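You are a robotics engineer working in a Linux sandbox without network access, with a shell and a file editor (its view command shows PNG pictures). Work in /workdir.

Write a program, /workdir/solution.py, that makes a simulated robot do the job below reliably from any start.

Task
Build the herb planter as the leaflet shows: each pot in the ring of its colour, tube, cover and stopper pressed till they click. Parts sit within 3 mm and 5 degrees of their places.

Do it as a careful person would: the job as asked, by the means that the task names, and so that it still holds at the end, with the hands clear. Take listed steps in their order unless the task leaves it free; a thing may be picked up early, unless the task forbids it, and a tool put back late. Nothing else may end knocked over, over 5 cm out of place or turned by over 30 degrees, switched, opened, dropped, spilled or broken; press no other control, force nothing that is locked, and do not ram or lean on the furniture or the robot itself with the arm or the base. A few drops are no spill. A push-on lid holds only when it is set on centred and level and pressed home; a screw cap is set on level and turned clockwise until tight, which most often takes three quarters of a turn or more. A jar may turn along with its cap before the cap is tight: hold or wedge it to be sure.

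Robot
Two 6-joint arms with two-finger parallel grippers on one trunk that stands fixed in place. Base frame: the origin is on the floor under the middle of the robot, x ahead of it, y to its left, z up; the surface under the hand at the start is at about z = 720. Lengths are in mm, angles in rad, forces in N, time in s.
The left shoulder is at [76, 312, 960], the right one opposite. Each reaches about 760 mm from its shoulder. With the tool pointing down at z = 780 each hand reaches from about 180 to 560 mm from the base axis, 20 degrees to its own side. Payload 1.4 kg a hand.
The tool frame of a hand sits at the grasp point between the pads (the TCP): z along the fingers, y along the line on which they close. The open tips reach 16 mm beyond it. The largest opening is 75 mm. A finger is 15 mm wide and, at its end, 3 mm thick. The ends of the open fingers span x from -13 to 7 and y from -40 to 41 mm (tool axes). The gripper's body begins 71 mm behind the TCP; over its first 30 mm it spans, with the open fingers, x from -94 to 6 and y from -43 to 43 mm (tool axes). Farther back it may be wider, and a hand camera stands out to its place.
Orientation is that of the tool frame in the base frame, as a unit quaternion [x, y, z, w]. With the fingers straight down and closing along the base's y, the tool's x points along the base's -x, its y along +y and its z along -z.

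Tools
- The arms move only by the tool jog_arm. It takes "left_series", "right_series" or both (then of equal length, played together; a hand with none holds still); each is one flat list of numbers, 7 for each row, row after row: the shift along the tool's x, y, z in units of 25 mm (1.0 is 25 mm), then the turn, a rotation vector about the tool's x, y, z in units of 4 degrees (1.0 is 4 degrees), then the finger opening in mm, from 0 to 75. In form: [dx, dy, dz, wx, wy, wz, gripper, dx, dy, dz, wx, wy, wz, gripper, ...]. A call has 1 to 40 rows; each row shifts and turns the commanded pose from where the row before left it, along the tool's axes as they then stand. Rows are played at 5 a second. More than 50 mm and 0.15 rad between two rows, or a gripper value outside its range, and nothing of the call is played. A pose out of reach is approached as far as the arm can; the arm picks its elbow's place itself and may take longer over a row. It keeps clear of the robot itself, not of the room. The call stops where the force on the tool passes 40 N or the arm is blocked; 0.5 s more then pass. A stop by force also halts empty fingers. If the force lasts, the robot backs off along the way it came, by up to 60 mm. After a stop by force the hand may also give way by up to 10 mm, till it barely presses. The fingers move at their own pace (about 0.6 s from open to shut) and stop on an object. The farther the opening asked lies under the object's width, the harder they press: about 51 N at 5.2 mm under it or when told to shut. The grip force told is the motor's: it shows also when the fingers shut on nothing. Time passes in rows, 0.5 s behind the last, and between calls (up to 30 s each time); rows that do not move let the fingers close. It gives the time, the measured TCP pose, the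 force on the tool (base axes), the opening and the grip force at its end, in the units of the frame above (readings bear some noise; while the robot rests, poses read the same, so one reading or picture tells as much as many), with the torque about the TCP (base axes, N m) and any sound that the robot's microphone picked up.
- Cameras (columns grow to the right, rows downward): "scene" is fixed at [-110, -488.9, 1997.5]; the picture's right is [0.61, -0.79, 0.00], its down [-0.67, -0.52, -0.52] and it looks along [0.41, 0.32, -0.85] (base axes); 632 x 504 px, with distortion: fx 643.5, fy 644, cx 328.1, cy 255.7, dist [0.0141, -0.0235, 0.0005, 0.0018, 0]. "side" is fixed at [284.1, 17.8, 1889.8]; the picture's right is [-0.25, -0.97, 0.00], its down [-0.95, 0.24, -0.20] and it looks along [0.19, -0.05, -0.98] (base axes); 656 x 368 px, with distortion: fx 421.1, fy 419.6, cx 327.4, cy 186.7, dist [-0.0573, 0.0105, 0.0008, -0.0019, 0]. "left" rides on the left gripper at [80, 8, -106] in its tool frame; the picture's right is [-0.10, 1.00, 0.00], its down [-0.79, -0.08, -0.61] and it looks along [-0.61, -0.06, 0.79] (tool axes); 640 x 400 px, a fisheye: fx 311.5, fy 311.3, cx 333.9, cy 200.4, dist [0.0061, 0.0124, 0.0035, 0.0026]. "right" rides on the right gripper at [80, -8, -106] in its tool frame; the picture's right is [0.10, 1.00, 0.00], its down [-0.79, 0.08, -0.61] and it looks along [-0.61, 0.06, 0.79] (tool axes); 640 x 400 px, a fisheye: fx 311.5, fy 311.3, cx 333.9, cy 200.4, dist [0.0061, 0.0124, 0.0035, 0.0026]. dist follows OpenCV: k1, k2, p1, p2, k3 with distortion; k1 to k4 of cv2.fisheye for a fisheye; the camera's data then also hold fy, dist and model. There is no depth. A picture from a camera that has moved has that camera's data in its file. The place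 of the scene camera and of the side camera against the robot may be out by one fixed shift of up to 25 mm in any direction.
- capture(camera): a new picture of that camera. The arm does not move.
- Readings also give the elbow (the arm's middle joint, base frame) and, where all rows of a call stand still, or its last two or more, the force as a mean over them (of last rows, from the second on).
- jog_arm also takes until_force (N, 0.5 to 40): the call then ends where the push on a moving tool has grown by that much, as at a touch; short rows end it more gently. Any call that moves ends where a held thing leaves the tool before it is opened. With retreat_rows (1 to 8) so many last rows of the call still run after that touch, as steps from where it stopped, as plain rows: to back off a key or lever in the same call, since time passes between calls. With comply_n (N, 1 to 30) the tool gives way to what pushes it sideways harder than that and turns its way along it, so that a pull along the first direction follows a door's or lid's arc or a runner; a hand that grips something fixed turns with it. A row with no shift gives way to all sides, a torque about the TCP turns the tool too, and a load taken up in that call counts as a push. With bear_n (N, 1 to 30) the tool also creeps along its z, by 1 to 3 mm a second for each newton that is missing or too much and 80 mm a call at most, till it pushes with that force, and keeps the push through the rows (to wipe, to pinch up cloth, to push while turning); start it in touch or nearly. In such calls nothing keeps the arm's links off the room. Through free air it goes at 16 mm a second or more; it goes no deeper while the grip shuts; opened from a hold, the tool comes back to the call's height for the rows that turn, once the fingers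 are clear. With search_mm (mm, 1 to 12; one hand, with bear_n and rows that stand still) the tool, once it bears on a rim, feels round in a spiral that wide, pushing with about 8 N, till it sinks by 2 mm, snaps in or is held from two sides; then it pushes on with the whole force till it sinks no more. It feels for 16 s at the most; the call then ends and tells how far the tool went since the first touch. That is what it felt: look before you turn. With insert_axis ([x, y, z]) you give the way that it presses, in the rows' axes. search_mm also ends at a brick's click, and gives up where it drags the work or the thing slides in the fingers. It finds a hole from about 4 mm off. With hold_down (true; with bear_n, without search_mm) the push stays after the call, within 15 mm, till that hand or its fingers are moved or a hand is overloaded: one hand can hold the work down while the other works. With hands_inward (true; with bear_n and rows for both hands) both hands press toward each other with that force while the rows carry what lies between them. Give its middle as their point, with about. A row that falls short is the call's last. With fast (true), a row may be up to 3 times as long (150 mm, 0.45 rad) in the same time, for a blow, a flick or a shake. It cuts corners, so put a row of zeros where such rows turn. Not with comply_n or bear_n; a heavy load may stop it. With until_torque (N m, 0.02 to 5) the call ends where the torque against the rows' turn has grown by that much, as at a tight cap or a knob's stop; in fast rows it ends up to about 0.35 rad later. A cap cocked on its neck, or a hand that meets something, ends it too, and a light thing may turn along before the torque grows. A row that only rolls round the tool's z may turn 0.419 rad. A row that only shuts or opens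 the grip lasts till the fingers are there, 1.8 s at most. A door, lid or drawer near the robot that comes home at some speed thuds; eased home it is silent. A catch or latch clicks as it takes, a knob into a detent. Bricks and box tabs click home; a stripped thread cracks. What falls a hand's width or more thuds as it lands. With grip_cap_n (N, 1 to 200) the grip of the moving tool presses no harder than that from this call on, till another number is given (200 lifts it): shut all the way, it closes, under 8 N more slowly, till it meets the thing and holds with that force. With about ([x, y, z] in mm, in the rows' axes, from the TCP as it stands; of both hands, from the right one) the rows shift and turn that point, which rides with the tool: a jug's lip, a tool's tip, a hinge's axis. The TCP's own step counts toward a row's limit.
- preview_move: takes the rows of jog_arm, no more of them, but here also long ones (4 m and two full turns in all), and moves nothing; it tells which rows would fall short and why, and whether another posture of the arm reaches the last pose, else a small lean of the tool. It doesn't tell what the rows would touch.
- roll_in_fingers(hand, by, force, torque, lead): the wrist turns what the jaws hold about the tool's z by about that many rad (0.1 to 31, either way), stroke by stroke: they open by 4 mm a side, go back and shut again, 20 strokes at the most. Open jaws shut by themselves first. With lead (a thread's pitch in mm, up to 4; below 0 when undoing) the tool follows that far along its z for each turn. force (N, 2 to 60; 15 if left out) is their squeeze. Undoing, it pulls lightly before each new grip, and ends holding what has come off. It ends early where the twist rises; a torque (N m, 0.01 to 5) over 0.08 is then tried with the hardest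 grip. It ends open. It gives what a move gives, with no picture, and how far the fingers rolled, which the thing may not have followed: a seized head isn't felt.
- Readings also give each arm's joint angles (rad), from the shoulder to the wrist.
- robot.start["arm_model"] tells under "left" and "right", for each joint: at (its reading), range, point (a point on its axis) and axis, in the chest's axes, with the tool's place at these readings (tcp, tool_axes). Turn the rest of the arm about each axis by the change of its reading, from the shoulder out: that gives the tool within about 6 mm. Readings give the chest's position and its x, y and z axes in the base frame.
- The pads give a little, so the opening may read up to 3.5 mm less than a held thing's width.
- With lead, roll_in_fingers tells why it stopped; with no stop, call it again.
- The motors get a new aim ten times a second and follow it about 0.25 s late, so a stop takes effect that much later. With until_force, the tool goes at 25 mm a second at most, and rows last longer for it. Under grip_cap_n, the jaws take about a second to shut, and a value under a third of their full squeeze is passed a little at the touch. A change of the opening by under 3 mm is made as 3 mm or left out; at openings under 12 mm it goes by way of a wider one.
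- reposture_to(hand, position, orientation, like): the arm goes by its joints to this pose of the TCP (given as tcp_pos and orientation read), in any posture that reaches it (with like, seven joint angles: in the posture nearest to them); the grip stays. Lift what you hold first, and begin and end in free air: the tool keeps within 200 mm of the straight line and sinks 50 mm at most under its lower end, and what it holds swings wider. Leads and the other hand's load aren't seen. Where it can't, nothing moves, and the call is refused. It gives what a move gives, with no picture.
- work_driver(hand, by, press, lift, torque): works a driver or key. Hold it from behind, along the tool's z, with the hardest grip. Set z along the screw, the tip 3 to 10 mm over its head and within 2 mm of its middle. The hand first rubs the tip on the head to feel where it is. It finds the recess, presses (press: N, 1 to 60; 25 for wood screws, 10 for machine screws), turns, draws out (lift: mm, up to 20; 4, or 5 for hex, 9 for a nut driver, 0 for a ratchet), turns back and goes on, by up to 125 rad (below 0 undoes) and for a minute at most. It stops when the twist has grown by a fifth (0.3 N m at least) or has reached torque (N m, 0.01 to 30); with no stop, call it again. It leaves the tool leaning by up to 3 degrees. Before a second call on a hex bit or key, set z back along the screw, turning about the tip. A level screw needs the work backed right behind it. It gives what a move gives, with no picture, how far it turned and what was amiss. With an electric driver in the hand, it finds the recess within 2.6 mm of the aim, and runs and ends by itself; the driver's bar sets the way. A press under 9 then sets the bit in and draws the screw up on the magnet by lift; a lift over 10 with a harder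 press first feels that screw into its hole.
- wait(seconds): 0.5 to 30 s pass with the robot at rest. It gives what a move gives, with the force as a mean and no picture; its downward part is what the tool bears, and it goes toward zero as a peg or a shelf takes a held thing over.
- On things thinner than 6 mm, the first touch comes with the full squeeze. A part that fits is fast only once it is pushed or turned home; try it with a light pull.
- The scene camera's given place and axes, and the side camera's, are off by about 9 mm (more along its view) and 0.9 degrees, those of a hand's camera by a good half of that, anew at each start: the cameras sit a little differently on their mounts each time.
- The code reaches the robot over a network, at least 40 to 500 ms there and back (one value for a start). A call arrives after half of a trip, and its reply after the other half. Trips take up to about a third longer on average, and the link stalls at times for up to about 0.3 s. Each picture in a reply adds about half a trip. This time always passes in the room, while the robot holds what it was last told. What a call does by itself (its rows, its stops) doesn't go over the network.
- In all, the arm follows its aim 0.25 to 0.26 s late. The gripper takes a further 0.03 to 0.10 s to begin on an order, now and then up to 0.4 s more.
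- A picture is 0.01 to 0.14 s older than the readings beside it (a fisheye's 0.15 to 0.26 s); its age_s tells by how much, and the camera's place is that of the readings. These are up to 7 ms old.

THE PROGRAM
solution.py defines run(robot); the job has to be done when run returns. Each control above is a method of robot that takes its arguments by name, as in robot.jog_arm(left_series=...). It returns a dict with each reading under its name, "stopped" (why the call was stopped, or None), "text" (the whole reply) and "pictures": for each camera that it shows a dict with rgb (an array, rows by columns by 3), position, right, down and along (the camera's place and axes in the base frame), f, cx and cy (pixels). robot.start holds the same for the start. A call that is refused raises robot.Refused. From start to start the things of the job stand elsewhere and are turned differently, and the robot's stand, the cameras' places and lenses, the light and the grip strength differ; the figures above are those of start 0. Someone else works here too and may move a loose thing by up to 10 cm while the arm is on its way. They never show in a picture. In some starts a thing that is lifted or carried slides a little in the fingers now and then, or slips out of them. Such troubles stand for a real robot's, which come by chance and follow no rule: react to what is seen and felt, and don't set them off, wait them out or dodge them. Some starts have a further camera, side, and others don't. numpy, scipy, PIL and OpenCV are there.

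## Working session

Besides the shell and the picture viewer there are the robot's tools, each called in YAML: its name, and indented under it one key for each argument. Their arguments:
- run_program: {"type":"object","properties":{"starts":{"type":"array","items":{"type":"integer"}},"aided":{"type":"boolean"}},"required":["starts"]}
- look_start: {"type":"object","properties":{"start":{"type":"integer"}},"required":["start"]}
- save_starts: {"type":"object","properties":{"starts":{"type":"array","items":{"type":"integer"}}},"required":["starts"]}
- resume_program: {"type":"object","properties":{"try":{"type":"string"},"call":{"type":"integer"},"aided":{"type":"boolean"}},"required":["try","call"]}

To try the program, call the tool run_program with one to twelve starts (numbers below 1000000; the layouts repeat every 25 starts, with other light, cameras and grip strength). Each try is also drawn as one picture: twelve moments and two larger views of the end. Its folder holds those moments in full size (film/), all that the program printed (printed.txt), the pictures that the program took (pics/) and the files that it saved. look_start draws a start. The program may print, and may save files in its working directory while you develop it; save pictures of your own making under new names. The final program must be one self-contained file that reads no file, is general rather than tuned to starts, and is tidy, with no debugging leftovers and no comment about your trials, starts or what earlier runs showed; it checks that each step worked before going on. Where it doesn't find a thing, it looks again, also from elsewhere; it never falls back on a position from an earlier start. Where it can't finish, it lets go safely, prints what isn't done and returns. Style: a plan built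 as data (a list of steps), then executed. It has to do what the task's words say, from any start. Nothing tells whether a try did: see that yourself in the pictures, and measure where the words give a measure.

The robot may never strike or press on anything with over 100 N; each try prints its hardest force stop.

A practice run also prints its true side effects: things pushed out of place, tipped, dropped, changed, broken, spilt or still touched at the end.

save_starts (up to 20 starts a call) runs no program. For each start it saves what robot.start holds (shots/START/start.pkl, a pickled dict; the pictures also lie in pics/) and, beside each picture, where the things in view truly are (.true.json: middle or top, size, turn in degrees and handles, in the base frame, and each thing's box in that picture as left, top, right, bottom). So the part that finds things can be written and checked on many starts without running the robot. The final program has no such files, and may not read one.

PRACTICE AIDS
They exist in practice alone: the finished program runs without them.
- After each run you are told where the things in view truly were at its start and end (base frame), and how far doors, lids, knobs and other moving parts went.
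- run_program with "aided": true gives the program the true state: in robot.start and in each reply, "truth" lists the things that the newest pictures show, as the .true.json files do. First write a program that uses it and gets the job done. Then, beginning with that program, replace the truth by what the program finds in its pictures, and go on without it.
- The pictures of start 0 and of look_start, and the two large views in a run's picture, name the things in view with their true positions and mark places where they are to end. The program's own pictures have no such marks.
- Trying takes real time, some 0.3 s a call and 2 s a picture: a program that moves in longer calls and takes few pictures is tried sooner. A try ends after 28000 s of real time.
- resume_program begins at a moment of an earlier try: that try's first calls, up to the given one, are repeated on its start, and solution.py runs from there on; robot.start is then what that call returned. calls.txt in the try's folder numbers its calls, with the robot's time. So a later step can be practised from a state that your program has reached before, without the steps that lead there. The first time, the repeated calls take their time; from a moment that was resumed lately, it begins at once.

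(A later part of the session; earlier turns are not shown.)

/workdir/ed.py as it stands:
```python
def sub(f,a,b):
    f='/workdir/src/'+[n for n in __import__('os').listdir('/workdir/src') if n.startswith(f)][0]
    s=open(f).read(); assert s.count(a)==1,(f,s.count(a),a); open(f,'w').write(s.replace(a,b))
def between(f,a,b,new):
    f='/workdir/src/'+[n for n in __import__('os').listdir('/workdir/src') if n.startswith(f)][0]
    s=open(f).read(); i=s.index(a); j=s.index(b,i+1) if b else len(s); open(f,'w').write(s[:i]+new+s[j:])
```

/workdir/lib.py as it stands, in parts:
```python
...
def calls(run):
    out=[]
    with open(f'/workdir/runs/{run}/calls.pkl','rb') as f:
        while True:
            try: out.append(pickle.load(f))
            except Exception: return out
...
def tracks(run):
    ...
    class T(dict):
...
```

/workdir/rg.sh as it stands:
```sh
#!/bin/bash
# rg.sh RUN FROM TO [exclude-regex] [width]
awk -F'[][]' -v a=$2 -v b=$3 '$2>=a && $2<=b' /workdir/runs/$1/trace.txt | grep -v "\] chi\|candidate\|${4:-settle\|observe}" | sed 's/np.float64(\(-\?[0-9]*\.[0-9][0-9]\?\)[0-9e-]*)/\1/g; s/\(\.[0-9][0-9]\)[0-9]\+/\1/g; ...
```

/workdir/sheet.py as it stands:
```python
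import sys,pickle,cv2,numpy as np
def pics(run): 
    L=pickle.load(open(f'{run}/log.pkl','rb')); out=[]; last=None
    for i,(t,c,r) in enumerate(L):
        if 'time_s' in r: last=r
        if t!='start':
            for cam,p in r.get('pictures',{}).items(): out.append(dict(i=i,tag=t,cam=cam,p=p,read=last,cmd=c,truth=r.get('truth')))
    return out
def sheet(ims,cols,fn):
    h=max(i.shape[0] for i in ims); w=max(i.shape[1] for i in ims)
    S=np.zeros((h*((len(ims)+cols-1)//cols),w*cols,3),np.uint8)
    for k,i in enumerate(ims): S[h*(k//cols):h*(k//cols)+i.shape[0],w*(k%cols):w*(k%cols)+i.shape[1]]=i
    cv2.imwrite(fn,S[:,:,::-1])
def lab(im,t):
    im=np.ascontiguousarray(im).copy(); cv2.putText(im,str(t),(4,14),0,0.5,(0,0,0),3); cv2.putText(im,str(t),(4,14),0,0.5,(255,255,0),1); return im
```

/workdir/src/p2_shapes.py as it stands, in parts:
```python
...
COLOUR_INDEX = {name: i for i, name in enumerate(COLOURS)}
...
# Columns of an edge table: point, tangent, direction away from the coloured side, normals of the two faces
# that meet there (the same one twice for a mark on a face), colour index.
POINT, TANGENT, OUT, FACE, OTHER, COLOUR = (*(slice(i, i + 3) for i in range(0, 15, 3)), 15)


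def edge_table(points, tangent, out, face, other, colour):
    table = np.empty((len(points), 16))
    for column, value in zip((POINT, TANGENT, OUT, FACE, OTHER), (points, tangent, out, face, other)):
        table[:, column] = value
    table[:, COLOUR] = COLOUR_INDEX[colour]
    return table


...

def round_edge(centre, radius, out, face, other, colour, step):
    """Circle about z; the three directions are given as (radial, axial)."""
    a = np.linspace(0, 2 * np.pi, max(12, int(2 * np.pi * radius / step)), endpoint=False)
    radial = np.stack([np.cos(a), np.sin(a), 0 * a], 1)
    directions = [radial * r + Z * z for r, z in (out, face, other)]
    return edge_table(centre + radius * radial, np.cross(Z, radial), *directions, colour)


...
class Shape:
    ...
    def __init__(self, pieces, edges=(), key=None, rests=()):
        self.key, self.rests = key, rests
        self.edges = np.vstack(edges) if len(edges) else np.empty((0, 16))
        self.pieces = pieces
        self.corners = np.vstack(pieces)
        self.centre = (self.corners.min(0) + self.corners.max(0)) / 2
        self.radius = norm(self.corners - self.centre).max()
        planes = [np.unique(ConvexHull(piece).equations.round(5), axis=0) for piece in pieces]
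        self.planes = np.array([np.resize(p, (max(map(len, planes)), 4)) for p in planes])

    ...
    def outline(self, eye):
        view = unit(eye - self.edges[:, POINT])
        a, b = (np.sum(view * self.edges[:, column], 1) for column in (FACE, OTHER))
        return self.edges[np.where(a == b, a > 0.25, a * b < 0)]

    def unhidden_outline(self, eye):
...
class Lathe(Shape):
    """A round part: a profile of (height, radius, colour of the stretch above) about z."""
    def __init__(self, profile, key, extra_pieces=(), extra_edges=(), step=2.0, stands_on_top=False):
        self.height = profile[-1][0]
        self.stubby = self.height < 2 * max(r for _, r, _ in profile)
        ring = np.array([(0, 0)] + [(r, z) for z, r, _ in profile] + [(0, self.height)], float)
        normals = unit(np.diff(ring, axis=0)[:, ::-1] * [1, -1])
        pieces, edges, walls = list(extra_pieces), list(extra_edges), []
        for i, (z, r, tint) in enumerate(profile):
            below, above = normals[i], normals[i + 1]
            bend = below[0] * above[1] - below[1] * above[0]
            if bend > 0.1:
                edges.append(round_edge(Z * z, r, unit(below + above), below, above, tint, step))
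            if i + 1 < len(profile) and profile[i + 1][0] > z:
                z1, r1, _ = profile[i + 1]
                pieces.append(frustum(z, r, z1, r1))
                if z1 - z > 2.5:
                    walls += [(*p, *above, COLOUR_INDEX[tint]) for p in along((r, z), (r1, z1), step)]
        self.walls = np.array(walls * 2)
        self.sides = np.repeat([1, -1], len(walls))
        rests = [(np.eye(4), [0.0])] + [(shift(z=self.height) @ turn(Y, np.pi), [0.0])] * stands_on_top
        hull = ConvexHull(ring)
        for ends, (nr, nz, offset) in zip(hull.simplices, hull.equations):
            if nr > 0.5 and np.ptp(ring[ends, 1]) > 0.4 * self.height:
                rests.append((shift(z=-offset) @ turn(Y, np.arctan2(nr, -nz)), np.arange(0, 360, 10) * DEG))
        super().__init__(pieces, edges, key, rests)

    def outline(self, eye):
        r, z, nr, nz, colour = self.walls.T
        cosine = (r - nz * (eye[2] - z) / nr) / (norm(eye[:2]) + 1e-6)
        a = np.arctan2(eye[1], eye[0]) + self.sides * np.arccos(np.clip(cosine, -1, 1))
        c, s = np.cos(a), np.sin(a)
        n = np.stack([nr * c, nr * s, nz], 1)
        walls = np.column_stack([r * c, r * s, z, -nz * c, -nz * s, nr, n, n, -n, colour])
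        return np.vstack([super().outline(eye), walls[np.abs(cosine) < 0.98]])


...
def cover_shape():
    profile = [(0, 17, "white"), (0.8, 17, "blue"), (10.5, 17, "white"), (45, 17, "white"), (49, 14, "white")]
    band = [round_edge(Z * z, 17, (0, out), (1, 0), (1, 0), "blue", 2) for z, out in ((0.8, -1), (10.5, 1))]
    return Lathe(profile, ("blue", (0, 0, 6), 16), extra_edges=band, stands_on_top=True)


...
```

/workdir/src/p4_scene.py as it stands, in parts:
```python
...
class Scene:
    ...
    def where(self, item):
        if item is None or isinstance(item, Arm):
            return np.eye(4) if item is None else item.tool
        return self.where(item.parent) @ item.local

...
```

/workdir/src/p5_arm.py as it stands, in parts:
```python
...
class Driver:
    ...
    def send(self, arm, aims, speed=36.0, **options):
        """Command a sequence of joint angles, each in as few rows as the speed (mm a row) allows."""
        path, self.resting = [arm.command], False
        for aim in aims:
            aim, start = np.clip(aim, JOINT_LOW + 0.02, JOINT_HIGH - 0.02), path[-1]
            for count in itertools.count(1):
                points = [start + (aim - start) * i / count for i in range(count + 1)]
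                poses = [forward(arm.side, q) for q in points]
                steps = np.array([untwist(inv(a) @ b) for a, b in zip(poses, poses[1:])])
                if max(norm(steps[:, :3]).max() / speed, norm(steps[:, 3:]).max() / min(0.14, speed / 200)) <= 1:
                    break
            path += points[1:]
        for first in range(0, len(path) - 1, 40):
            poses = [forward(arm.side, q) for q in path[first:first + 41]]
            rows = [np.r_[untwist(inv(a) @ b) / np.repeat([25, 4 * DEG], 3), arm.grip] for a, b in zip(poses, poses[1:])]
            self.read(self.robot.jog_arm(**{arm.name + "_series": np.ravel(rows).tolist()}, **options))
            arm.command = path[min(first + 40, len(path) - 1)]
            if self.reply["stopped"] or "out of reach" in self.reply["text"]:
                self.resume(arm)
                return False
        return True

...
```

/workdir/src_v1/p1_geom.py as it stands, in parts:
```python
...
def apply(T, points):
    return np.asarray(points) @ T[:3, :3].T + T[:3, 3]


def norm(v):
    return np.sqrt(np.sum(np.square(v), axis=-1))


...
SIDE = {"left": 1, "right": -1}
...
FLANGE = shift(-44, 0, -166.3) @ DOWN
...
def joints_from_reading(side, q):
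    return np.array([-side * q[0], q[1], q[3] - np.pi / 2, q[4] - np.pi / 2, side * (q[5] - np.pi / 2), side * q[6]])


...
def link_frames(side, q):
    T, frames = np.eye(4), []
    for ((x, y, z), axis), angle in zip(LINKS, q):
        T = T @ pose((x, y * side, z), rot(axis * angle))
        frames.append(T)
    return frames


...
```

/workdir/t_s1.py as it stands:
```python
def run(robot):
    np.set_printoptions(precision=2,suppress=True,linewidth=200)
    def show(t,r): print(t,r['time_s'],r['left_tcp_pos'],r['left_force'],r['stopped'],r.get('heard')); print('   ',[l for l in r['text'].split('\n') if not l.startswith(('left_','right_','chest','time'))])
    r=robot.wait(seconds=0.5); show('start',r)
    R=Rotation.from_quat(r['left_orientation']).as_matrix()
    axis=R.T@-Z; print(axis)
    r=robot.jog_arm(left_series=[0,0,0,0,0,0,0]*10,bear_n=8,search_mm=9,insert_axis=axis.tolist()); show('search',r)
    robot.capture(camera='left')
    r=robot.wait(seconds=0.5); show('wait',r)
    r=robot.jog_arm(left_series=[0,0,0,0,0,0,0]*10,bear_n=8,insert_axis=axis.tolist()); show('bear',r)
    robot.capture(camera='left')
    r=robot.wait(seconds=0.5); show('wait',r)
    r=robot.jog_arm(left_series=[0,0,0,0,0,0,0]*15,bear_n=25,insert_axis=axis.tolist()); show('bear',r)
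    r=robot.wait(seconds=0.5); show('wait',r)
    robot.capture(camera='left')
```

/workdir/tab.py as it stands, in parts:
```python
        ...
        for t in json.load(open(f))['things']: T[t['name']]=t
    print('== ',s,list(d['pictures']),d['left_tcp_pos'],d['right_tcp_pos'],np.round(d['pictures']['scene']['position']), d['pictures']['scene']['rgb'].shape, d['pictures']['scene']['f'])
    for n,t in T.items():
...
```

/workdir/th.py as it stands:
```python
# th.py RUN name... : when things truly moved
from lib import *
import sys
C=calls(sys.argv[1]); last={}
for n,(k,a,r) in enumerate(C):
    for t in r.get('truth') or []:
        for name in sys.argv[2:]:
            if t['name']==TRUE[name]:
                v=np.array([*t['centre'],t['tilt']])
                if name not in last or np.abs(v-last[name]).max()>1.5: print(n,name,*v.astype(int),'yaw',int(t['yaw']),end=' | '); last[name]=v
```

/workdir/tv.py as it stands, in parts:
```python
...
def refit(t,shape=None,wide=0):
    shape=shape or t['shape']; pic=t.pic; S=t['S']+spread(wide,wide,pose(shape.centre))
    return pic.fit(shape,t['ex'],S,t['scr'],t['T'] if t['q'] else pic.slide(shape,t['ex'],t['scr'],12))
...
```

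```bash
cd /workdir && export OMP_NUM_THREADS=1; ./rg.sh 022_start5 545 706 "settle\|observe\|in hand\|option" 150;  python th.py 022_start5 cover | tr '|' '\n' | awk '$1>555' | awk '{printf "%s:%s,%s,%s,%s ",$1,$3-413,$4-113,$5,$6}'
```

```text
[558] peck cover 0 bias 0.0 [-1.81 0.53 -6.5 ] [-2.43 -0.27 -6.79] 0.4 [-1.5, 0.1, 1.2]
[564] peck cover 1 bias 1.1 [-2.33 2.41 0.42] [-3.35 1.93 -0.13] 0.9 [-1.7, -1.2, 5.2]
[570] peck cover 2 bias 3.0 [0.71 1.88 0.34] [-0.31 1.49 -0.24] 0.9 [-0.4, -1.2, 5.5]
[573] further [1.49 0.35 1.72] [-0.6, -2.0, 9.8]
[579] peck cover 3 bias 3.3 [1.88 2.33 1.01] [ 0.26 1.78 -0.23] 0.4 [-2.1, -1.6, 5.8]
[582] further [1.7 0.11 1.35] [-2.1, -0.7, 9.3]
[588] peck cover 4 bias 3.4 [0.54 1.77 0.68] [-0.71 1.08 -0.26] 0.5 [-2.4, -1.6, 6.5]
[591] further [ 1.25 -0.15 1.88] [-1.4, -2.7, 10.8]
[599] peck cover 5 bias 3.7 [0.82 1.94 0.27] [-0.12 1.68 -0.42] 0.5 [-2.0, -1.4, 7.4]
[602] further [ 1.49 -0.37 1.65] [-1.6, -1.3, 9.4]
[609] peck cover 6 bias 4.0 [3.18 0.88 0.93] [2.15 0.65 0.11] 0.5 [-1.0, -1.5, 5.2]
[612] further [2.32 0.44 2.08] [-1.2, -1.9, 8.5]
[618] peck cover 7 bias 2.7 [-1.58 0.92 -1.05] [-2.31 0.64 -1.65] 0.9 [-1.5, -0.1, 4.5]
[624] peck cover 8 bias 3.9 [2.13 2.52 0.56] [ 0.97 2.47 -0.25] 1.0 [-1.7, -1.6, 6.2]
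[632] peck cover 9 bias 4.0 [-0.48 1.05 0.22] [-0.87 0.63 0.07] 0.5 [-0.9, -1.6, 4.9]
[635] further [0.73 0.43 0.89] [-1.8, -2.7, 9.1]
[643] peck cover 10 bias 3.6 [2.65 0.94 0.53] [ 1.46 0.99 -0.51] 0.9 [-2.5, -1.1, 5.9]
[646] further [1.97 0.8 1.19] [-0.4, -1.7, 7.9]
[652] peck cover 11 bias 3.9 [1.54 2.76 0.94] [ 0.62 2.83 -0.1 ] 0.8 [-2.1, -2.1, 6.4]
[653] TROUBLE press the cover on the cover does not go in 
[670] peck cover 0 bias 0.0 [-0.43 1.03 -0.77] [-1.54 0.97 -1.52] 0.4 [-2.0, -1.5, 4.4]
[673] further [ 2.1 -2.23 0.56] [-2.0, 0.1, 6.7]
[679] peck cover 1 bias 0.9 [-1.12 1.82 -1.02] [-1.26 1.04 -1. ] 0.3 [-1.0, -0.9, 6.1]
[682] further [ 2. -9.5 0.31] [-0.6, -0.3, 4.4]
[684] home cover 0 [1.78 1.31 0.29] [-0.8, -1.0, 6.3]
[686] home cover 6 [ 2.85 -0.93 0.39] [-0.4, -1.9, 12.5]
[688] home cover 12 [ 3.54 -2.27 0.49] [-1.2, 0.9, 18.2]
[690] home cover 18 [ 4.79 -3.86 0.77] [0.2, -0.6, 23.3]
[692] home cover 24 [ 6.56 -8.4 1.39] [-0.7, 0.7, 26.4]
[694] home cover 24 [ 6.11 -7.66 1.32] [-3.1, -0.2, 26.0]
[696] home cover 30 [ 8.42 -10.36 1.83] [-2.3, 0.3, 31.2]
[697] heard/stopped snap None
[698] home cover 30 [ 6.48 -10.22 1.65] [0.0, -1.0, 31.0]
[701] before release cover [ 2.07 -0.95 1.4 ]
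[706] released cover [ 0.11 -0. 0.08] T:cover [413.0, 113.0, 838.0] y73 t0 T:tube [413.0, 113.0, 780.0] y-27 t0
[706] DONE press the cover on
556:-2,-1,842,5 559:-4,0,858,5 560:1,-2,870,5 562:-2,1,849,5 565:-4,3,866,5 566:4,-4,866,5 568:1,0,849,5 571:1,0,849,7 574:0,1,866,7 575:3,-4,871,5 577:2,0,849,5 583:-1,2,867,6 584:2,-3,870,5 586:1,0,849,5 589:0,-1,849,7 592:-2,1,868,6 593:4,-3,871,5 595:3,-2,867,5 597:1,0,849,5 603:-1,1,866,6 604:3,-3,867,4 606:3,-2,865,5 607:3,-1,849,4 610:3,-2,849,6 613:0,1,866,6 614:1,-4,867,5 616:-1,-1,847,4 619:-3,1,864,4 620:6,-4,868,4 622:3,0,849,4 625:1,2,863,4 626:1,-5,870,4 628:2,-3,869,4 630:0,-1,849,4 636:-1,0,864,5 637:3,-2,867,4 639:3,-2,865,4 641:3,-1,849,4 647:-1,2,864,5 648:3,0,867,4 650:2,2,849,4 653:1,3,866,3 655:-3,5,909,3 656:-2,1,879,3 657:1,-1,878,4 660:1,-2,871,4 663:-1,-4,870,4 664:-1,-3,867,4 666:-2,0,864,4 668:-1,0,847,4 674:-3,2,862,4 675:0,-1,869,4 677:0,0,848,4 680:-1,0,839,4 697:0,0,838,0 
```

```bash
cd /workdir && export OMP_NUM_THREADS=1; python - <<'E'
from lib import *
C=calls('022_start0')
for n in (316,354):
    k,a,r=C[n]; t=r['text']; i=t.index('out of reach'); print(n,t[i-10:i+260].replace('\n',' '))
    print(len(a['left_series'])//7,np.reshape(a['left_series'],(-1,7))[:,:6].sum(0), r['right_tcp_pos'],r['right_elbow'],r['right_orientation'])
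import os,collections
for d in sorted(os.listdir('runs'))[-12:]:
    for n,(k,a,r) in enumerate(calls(d)):
        t=r.get('text','')
        if 'out of reach' in t: i=t.index('out of reach'); print(d,n,t[i-10:i+130].replace('\n',' '))
E
python tv.py cover "556<n<655 and held" 022_start5
```

```text
316 left hand out of reach, approached as far as the arm can: row 2 (row 2: the arm would meet the other arm; short by 8.0 mm and 0.0 rad) right_tcp_pos: [426.1, -81.1, 900.0] right_orientation: [0.778, -0.532, -0.266, -0.203] right_force: [-2.2, -0.5, -0.7] right_torque: [
3 [ 0.22 -0.05  0.58 -0.01  0.01  0.04] [426.1, -81.1, 900.0] [213.0, -240.0, 1180.8] [0.778, -0.532, -0.266, -0.203]
354 left hand out of reach, approached as far as the arm can: row 2 (row 2: the arm would meet the other arm; short by 5.0 mm and 0.0 rad) right_tcp_pos: [425.3, -80.3, 901.3] right_orientation: [0.778, -0.531, -0.266, -0.205] right_force: [-3.0, 0.8, 0.0] right_torque: [-0
4 [ 0.32  0.01  0.75 -0.26  0.02  0.14] [425.3, -80.3, 901.3] [211.8, -239.9, 1182.1] [0.778, -0.531, -0.266, -0.205]
022_start0 316 left hand out of reach, approached as far as the arm can: row 2 (row 2: the arm would meet the other arm; short by 8.0 mm and 0.0 rad) right
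022_start0 354 left hand out of reach, approached as far as the arm can: row 2 (row 2: the arm would meet the other arm; short by 5.0 mm and 0.0 rad) right
19
```

View /workdir/v/a.jpg

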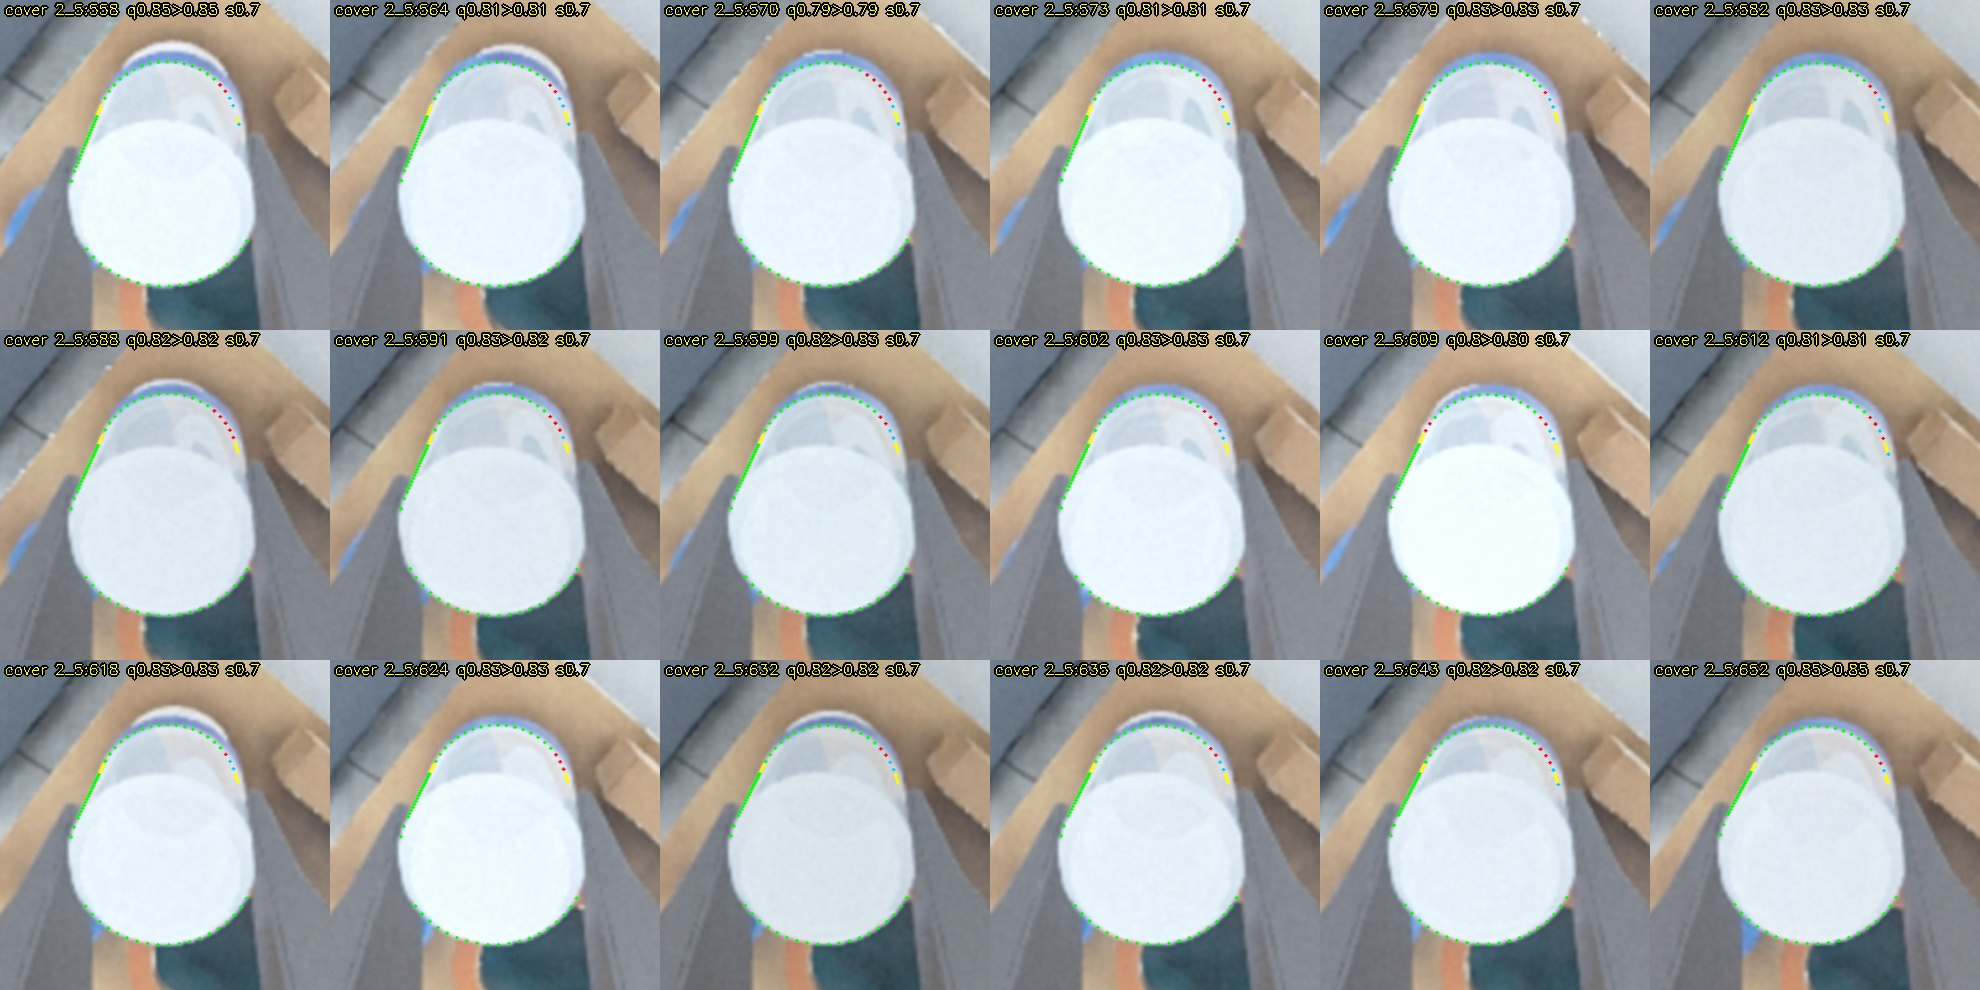

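```bash
cd /workdir && export OMP_NUM_THREADS=1; python - <<'E'
from lib import *
import os
def pts(side,q):
    F=link_frames(side,q); T=F[-1]@FLANGE
    return np.array([F[2][:3,3],F[3][:3,3],F[4][:3,3],apply(T,(-44,0,-80)),T[:3,3]])
def segd(A,B):
    a=np.linspace(A[0],A[1],15); b=np.linspace(B[0],B[1],15); return norm(a[:,None]-b[None]).min()
for d in sorted(os.listdir('runs'))[-8:]:
    best=np.full((3,3),999.)
    for n,(k,a,r) in enumerate(calls(d)):
        if 'time_s' not in r: continue
        P=[pts(SIDE[h],joints_from_reading(SIDE[h],r[h+'_joint angles'])) for h in SIDE]
        if norm(P[0][2]-P[1][2])>330: continue
        D=np.array([[segd(P[0][i:i+2],P[1][j:j+2]) for j in range(3)] for i in range(3)])
        if 'other arm' in r['text']: print('  cut',n,D.ravel().round())
        elif d!='022_start0': best=np.minimum(best,D)
    print(d,best.ravel().round())
E
```

```text
021_start0 [206. 205. 212. 206. 198. 197. 205. 169. 150.]
021_start1 [223. 215. 170. 222. 212. 158. 226. 212. 158.]
021_start5 [200. 200. 212. 196. 187. 187. 195. 159. 140.]
021_start7 [219. 219. 226. 219. 213. 212. 212. 177. 162.]
  cut 316 [201. 199. 183. 201. 193. 143. 216. 193. 139.]
  cut 354 [200. 198. 184. 200. 192. 142. 215. 192. 138.]
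022_start0 [999. 999. 999. 999. 999. 999. 999. 999. 999.]
022_start20 [239. 224. 190. 235. 220. 166. 214. 180. 138.]
022_start5 [209. 189. 150. 208. 190. 137. 206. 177. 137.]
022_start7 [221. 188. 159. 214. 186. 135. 171. 148. 135.]
```

```bash
cd /workdir && export OMP_NUM_THREADS=1; python - <<'E'
from ed import *
# two-coloured edges
sub('p2','''# that meet there (the same one twice for a mark on a face), colour index.
POINT, TANGENT, OUT, FACE, OTHER, COLOUR = (*(slice(i, i + 3) for i in range(0, 15, 3)), 15)


def edge_table(points, tangent, out, face, other, colour):
    table = np.empty((len(points), 16))
    for column, value in zip((POINT, TANGENT, OUT, FACE, OTHER), (points, tangent, out, face, other)):
        table[:, column] = value
    table[:, COLOUR] = COLOUR_INDEX[colour]
    return table
''','''# that meet there (the same one twice for a mark on a face), colour indices of these faces.
POINT, TANGENT, OUT, FACE, OTHER, COLOUR, OTHER_COLOUR = (*(slice(i, i + 3) for i in range(0, 15, 3)), 15, 16)


def edge_table(points, tangent, out, face, other, *colours):
    table = np.empty((len(points), 17))
    for column, value in zip((POINT, TANGENT, OUT, FACE, OTHER), (points, tangent, out, face, other)):
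        table[:, column] = value
    table[:, COLOUR:] = [COLOUR_INDEX[colour] for colour in colours]
    return table
''')
sub('p2','''def round_edge(centre, radius, out, face, other, colour, step):''','''def round_edge(centre, radius, out, face, other, colour, step, other_colour=None):''')
sub('p2','''*directions, colour)''','''*directions, colour, other_colour or colour)''')
sub('p2','np.empty((0, 16))','np.empty((0, 17))')
sub('p2','''        return self.edges[np.where(a == b, a > 0.25, a * b < 0)]
''','''        shown = np.where(a == b, a > 0.17, a * b < 0)
        edges = self.edges[shown]
        edges[:, COLOUR] = np.where(a[shown] > 0, edges[:, COLOUR], edges[:, OTHER_COLOUR])
        return edges
''')
sub('p2','''below, above, tint, step))''','''below, above, profile[max(0, i - 1)][2], step, tint))''')
sub('p2','''n, n, -n, colour])''','''n, n, -n, colour, colour])''')
sub('p2','''    profile = [(0, 17, "white"), (0.8, 17, "blue"), (10.5, 17, "white"), (45, 17, "white"), (49, 14, "white")]
    band = [round_edge(Z * z, 17, (0, out), (1, 0), (1, 0), "blue", 2) for z, out in ((0.8, -1), (10.5, 1))]
    return Lathe(profile, ("blue", (0, 0, 6), 16), extra_edges=band, stands_on_top=True)
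''','''    profile = [(0, 16.6, "white"), (0.4, 17, "blue"), (10.5, 17, "white"), (45, 17, "white"), (49, 14, "white")]
    band = round_edge(Z * 10.5, 17, (0, 1), (1, 0), (1, 0), "blue", 2)
    return Lathe(profile, ("blue", (0, 0, 6), 16), extra_edges=[band], stands_on_top=True)
''')
E
cat > cq.py <<'E'
from tv import *
import sys,os
name=sys.argv[1]
for run in sys.argv[2:]:
    R={}
    for t in tracks(run):
        if t['name']==name and t['q'] is not None:
            f=refit(t,wide=1.5); R.setdefault(('held' if t['parent']==t['arm'] else 'other' if t['parent'] in SIDE else t['parent']),[]).append((t['q'],f.quality if f else 0))
    print(run,{k:(len(v),*np.mean(v,0).round(2).tolist()) for k,v in R.items()})
E
python cq.py cover 022_start0 022_start5 022_start7 022_start20 021_start1; python tv.py cover "n%3==0 or not held" 022_start5 022_start7 022_start20
```

```text
022_start0 {None: (22, 0.9399999976158142, 0.9300000071525574), 'held': (9, 0.7599999904632568, 0.8199999928474426), 'other': (3, 0.800000011920929, 0.8600000143051147), 'tube': (22, 0.7699999809265137, 0.7699999809265137)}
022_start5 {None: (21, 0.8399999737739563, 0.9100000262260437), 'held': (31, 0.8299999833106995, 0.7699999809265137), 'other': (3, 0.8199999928474426, 0.7200000286102295), 'tube': (19, 0.7799999713897705, 0.800000011920929)}
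022_start7 {None: (31, 0.77, 0.79), 'held': (10, 0.7699999809265137, 0.8199999928474426), 'other': (9, 0.75, 0.8199999928474426), 'tube': (22, 0.7699999809265137, 0.7699999809265137)}
022_start20 {None: (24, 0.9200000166893005, 0.9200000166893005), 'held': (14, 0.7900000214576721, 0.8799999952316284), 'other': (15, 0.7300000190734863, 0.8100000023841858), 'tube': (28, 0.77, 0.77)}
021_start1 {None: (10, 0.8899999856948853, 0.9100000262260437), 'held': (11, 0.699999988079071, 0.800000011920929), 'other': (3, 0.8899999856948853, 0.9200000166893005), 'tube': (38, 0.76, 0.72)}
467
```

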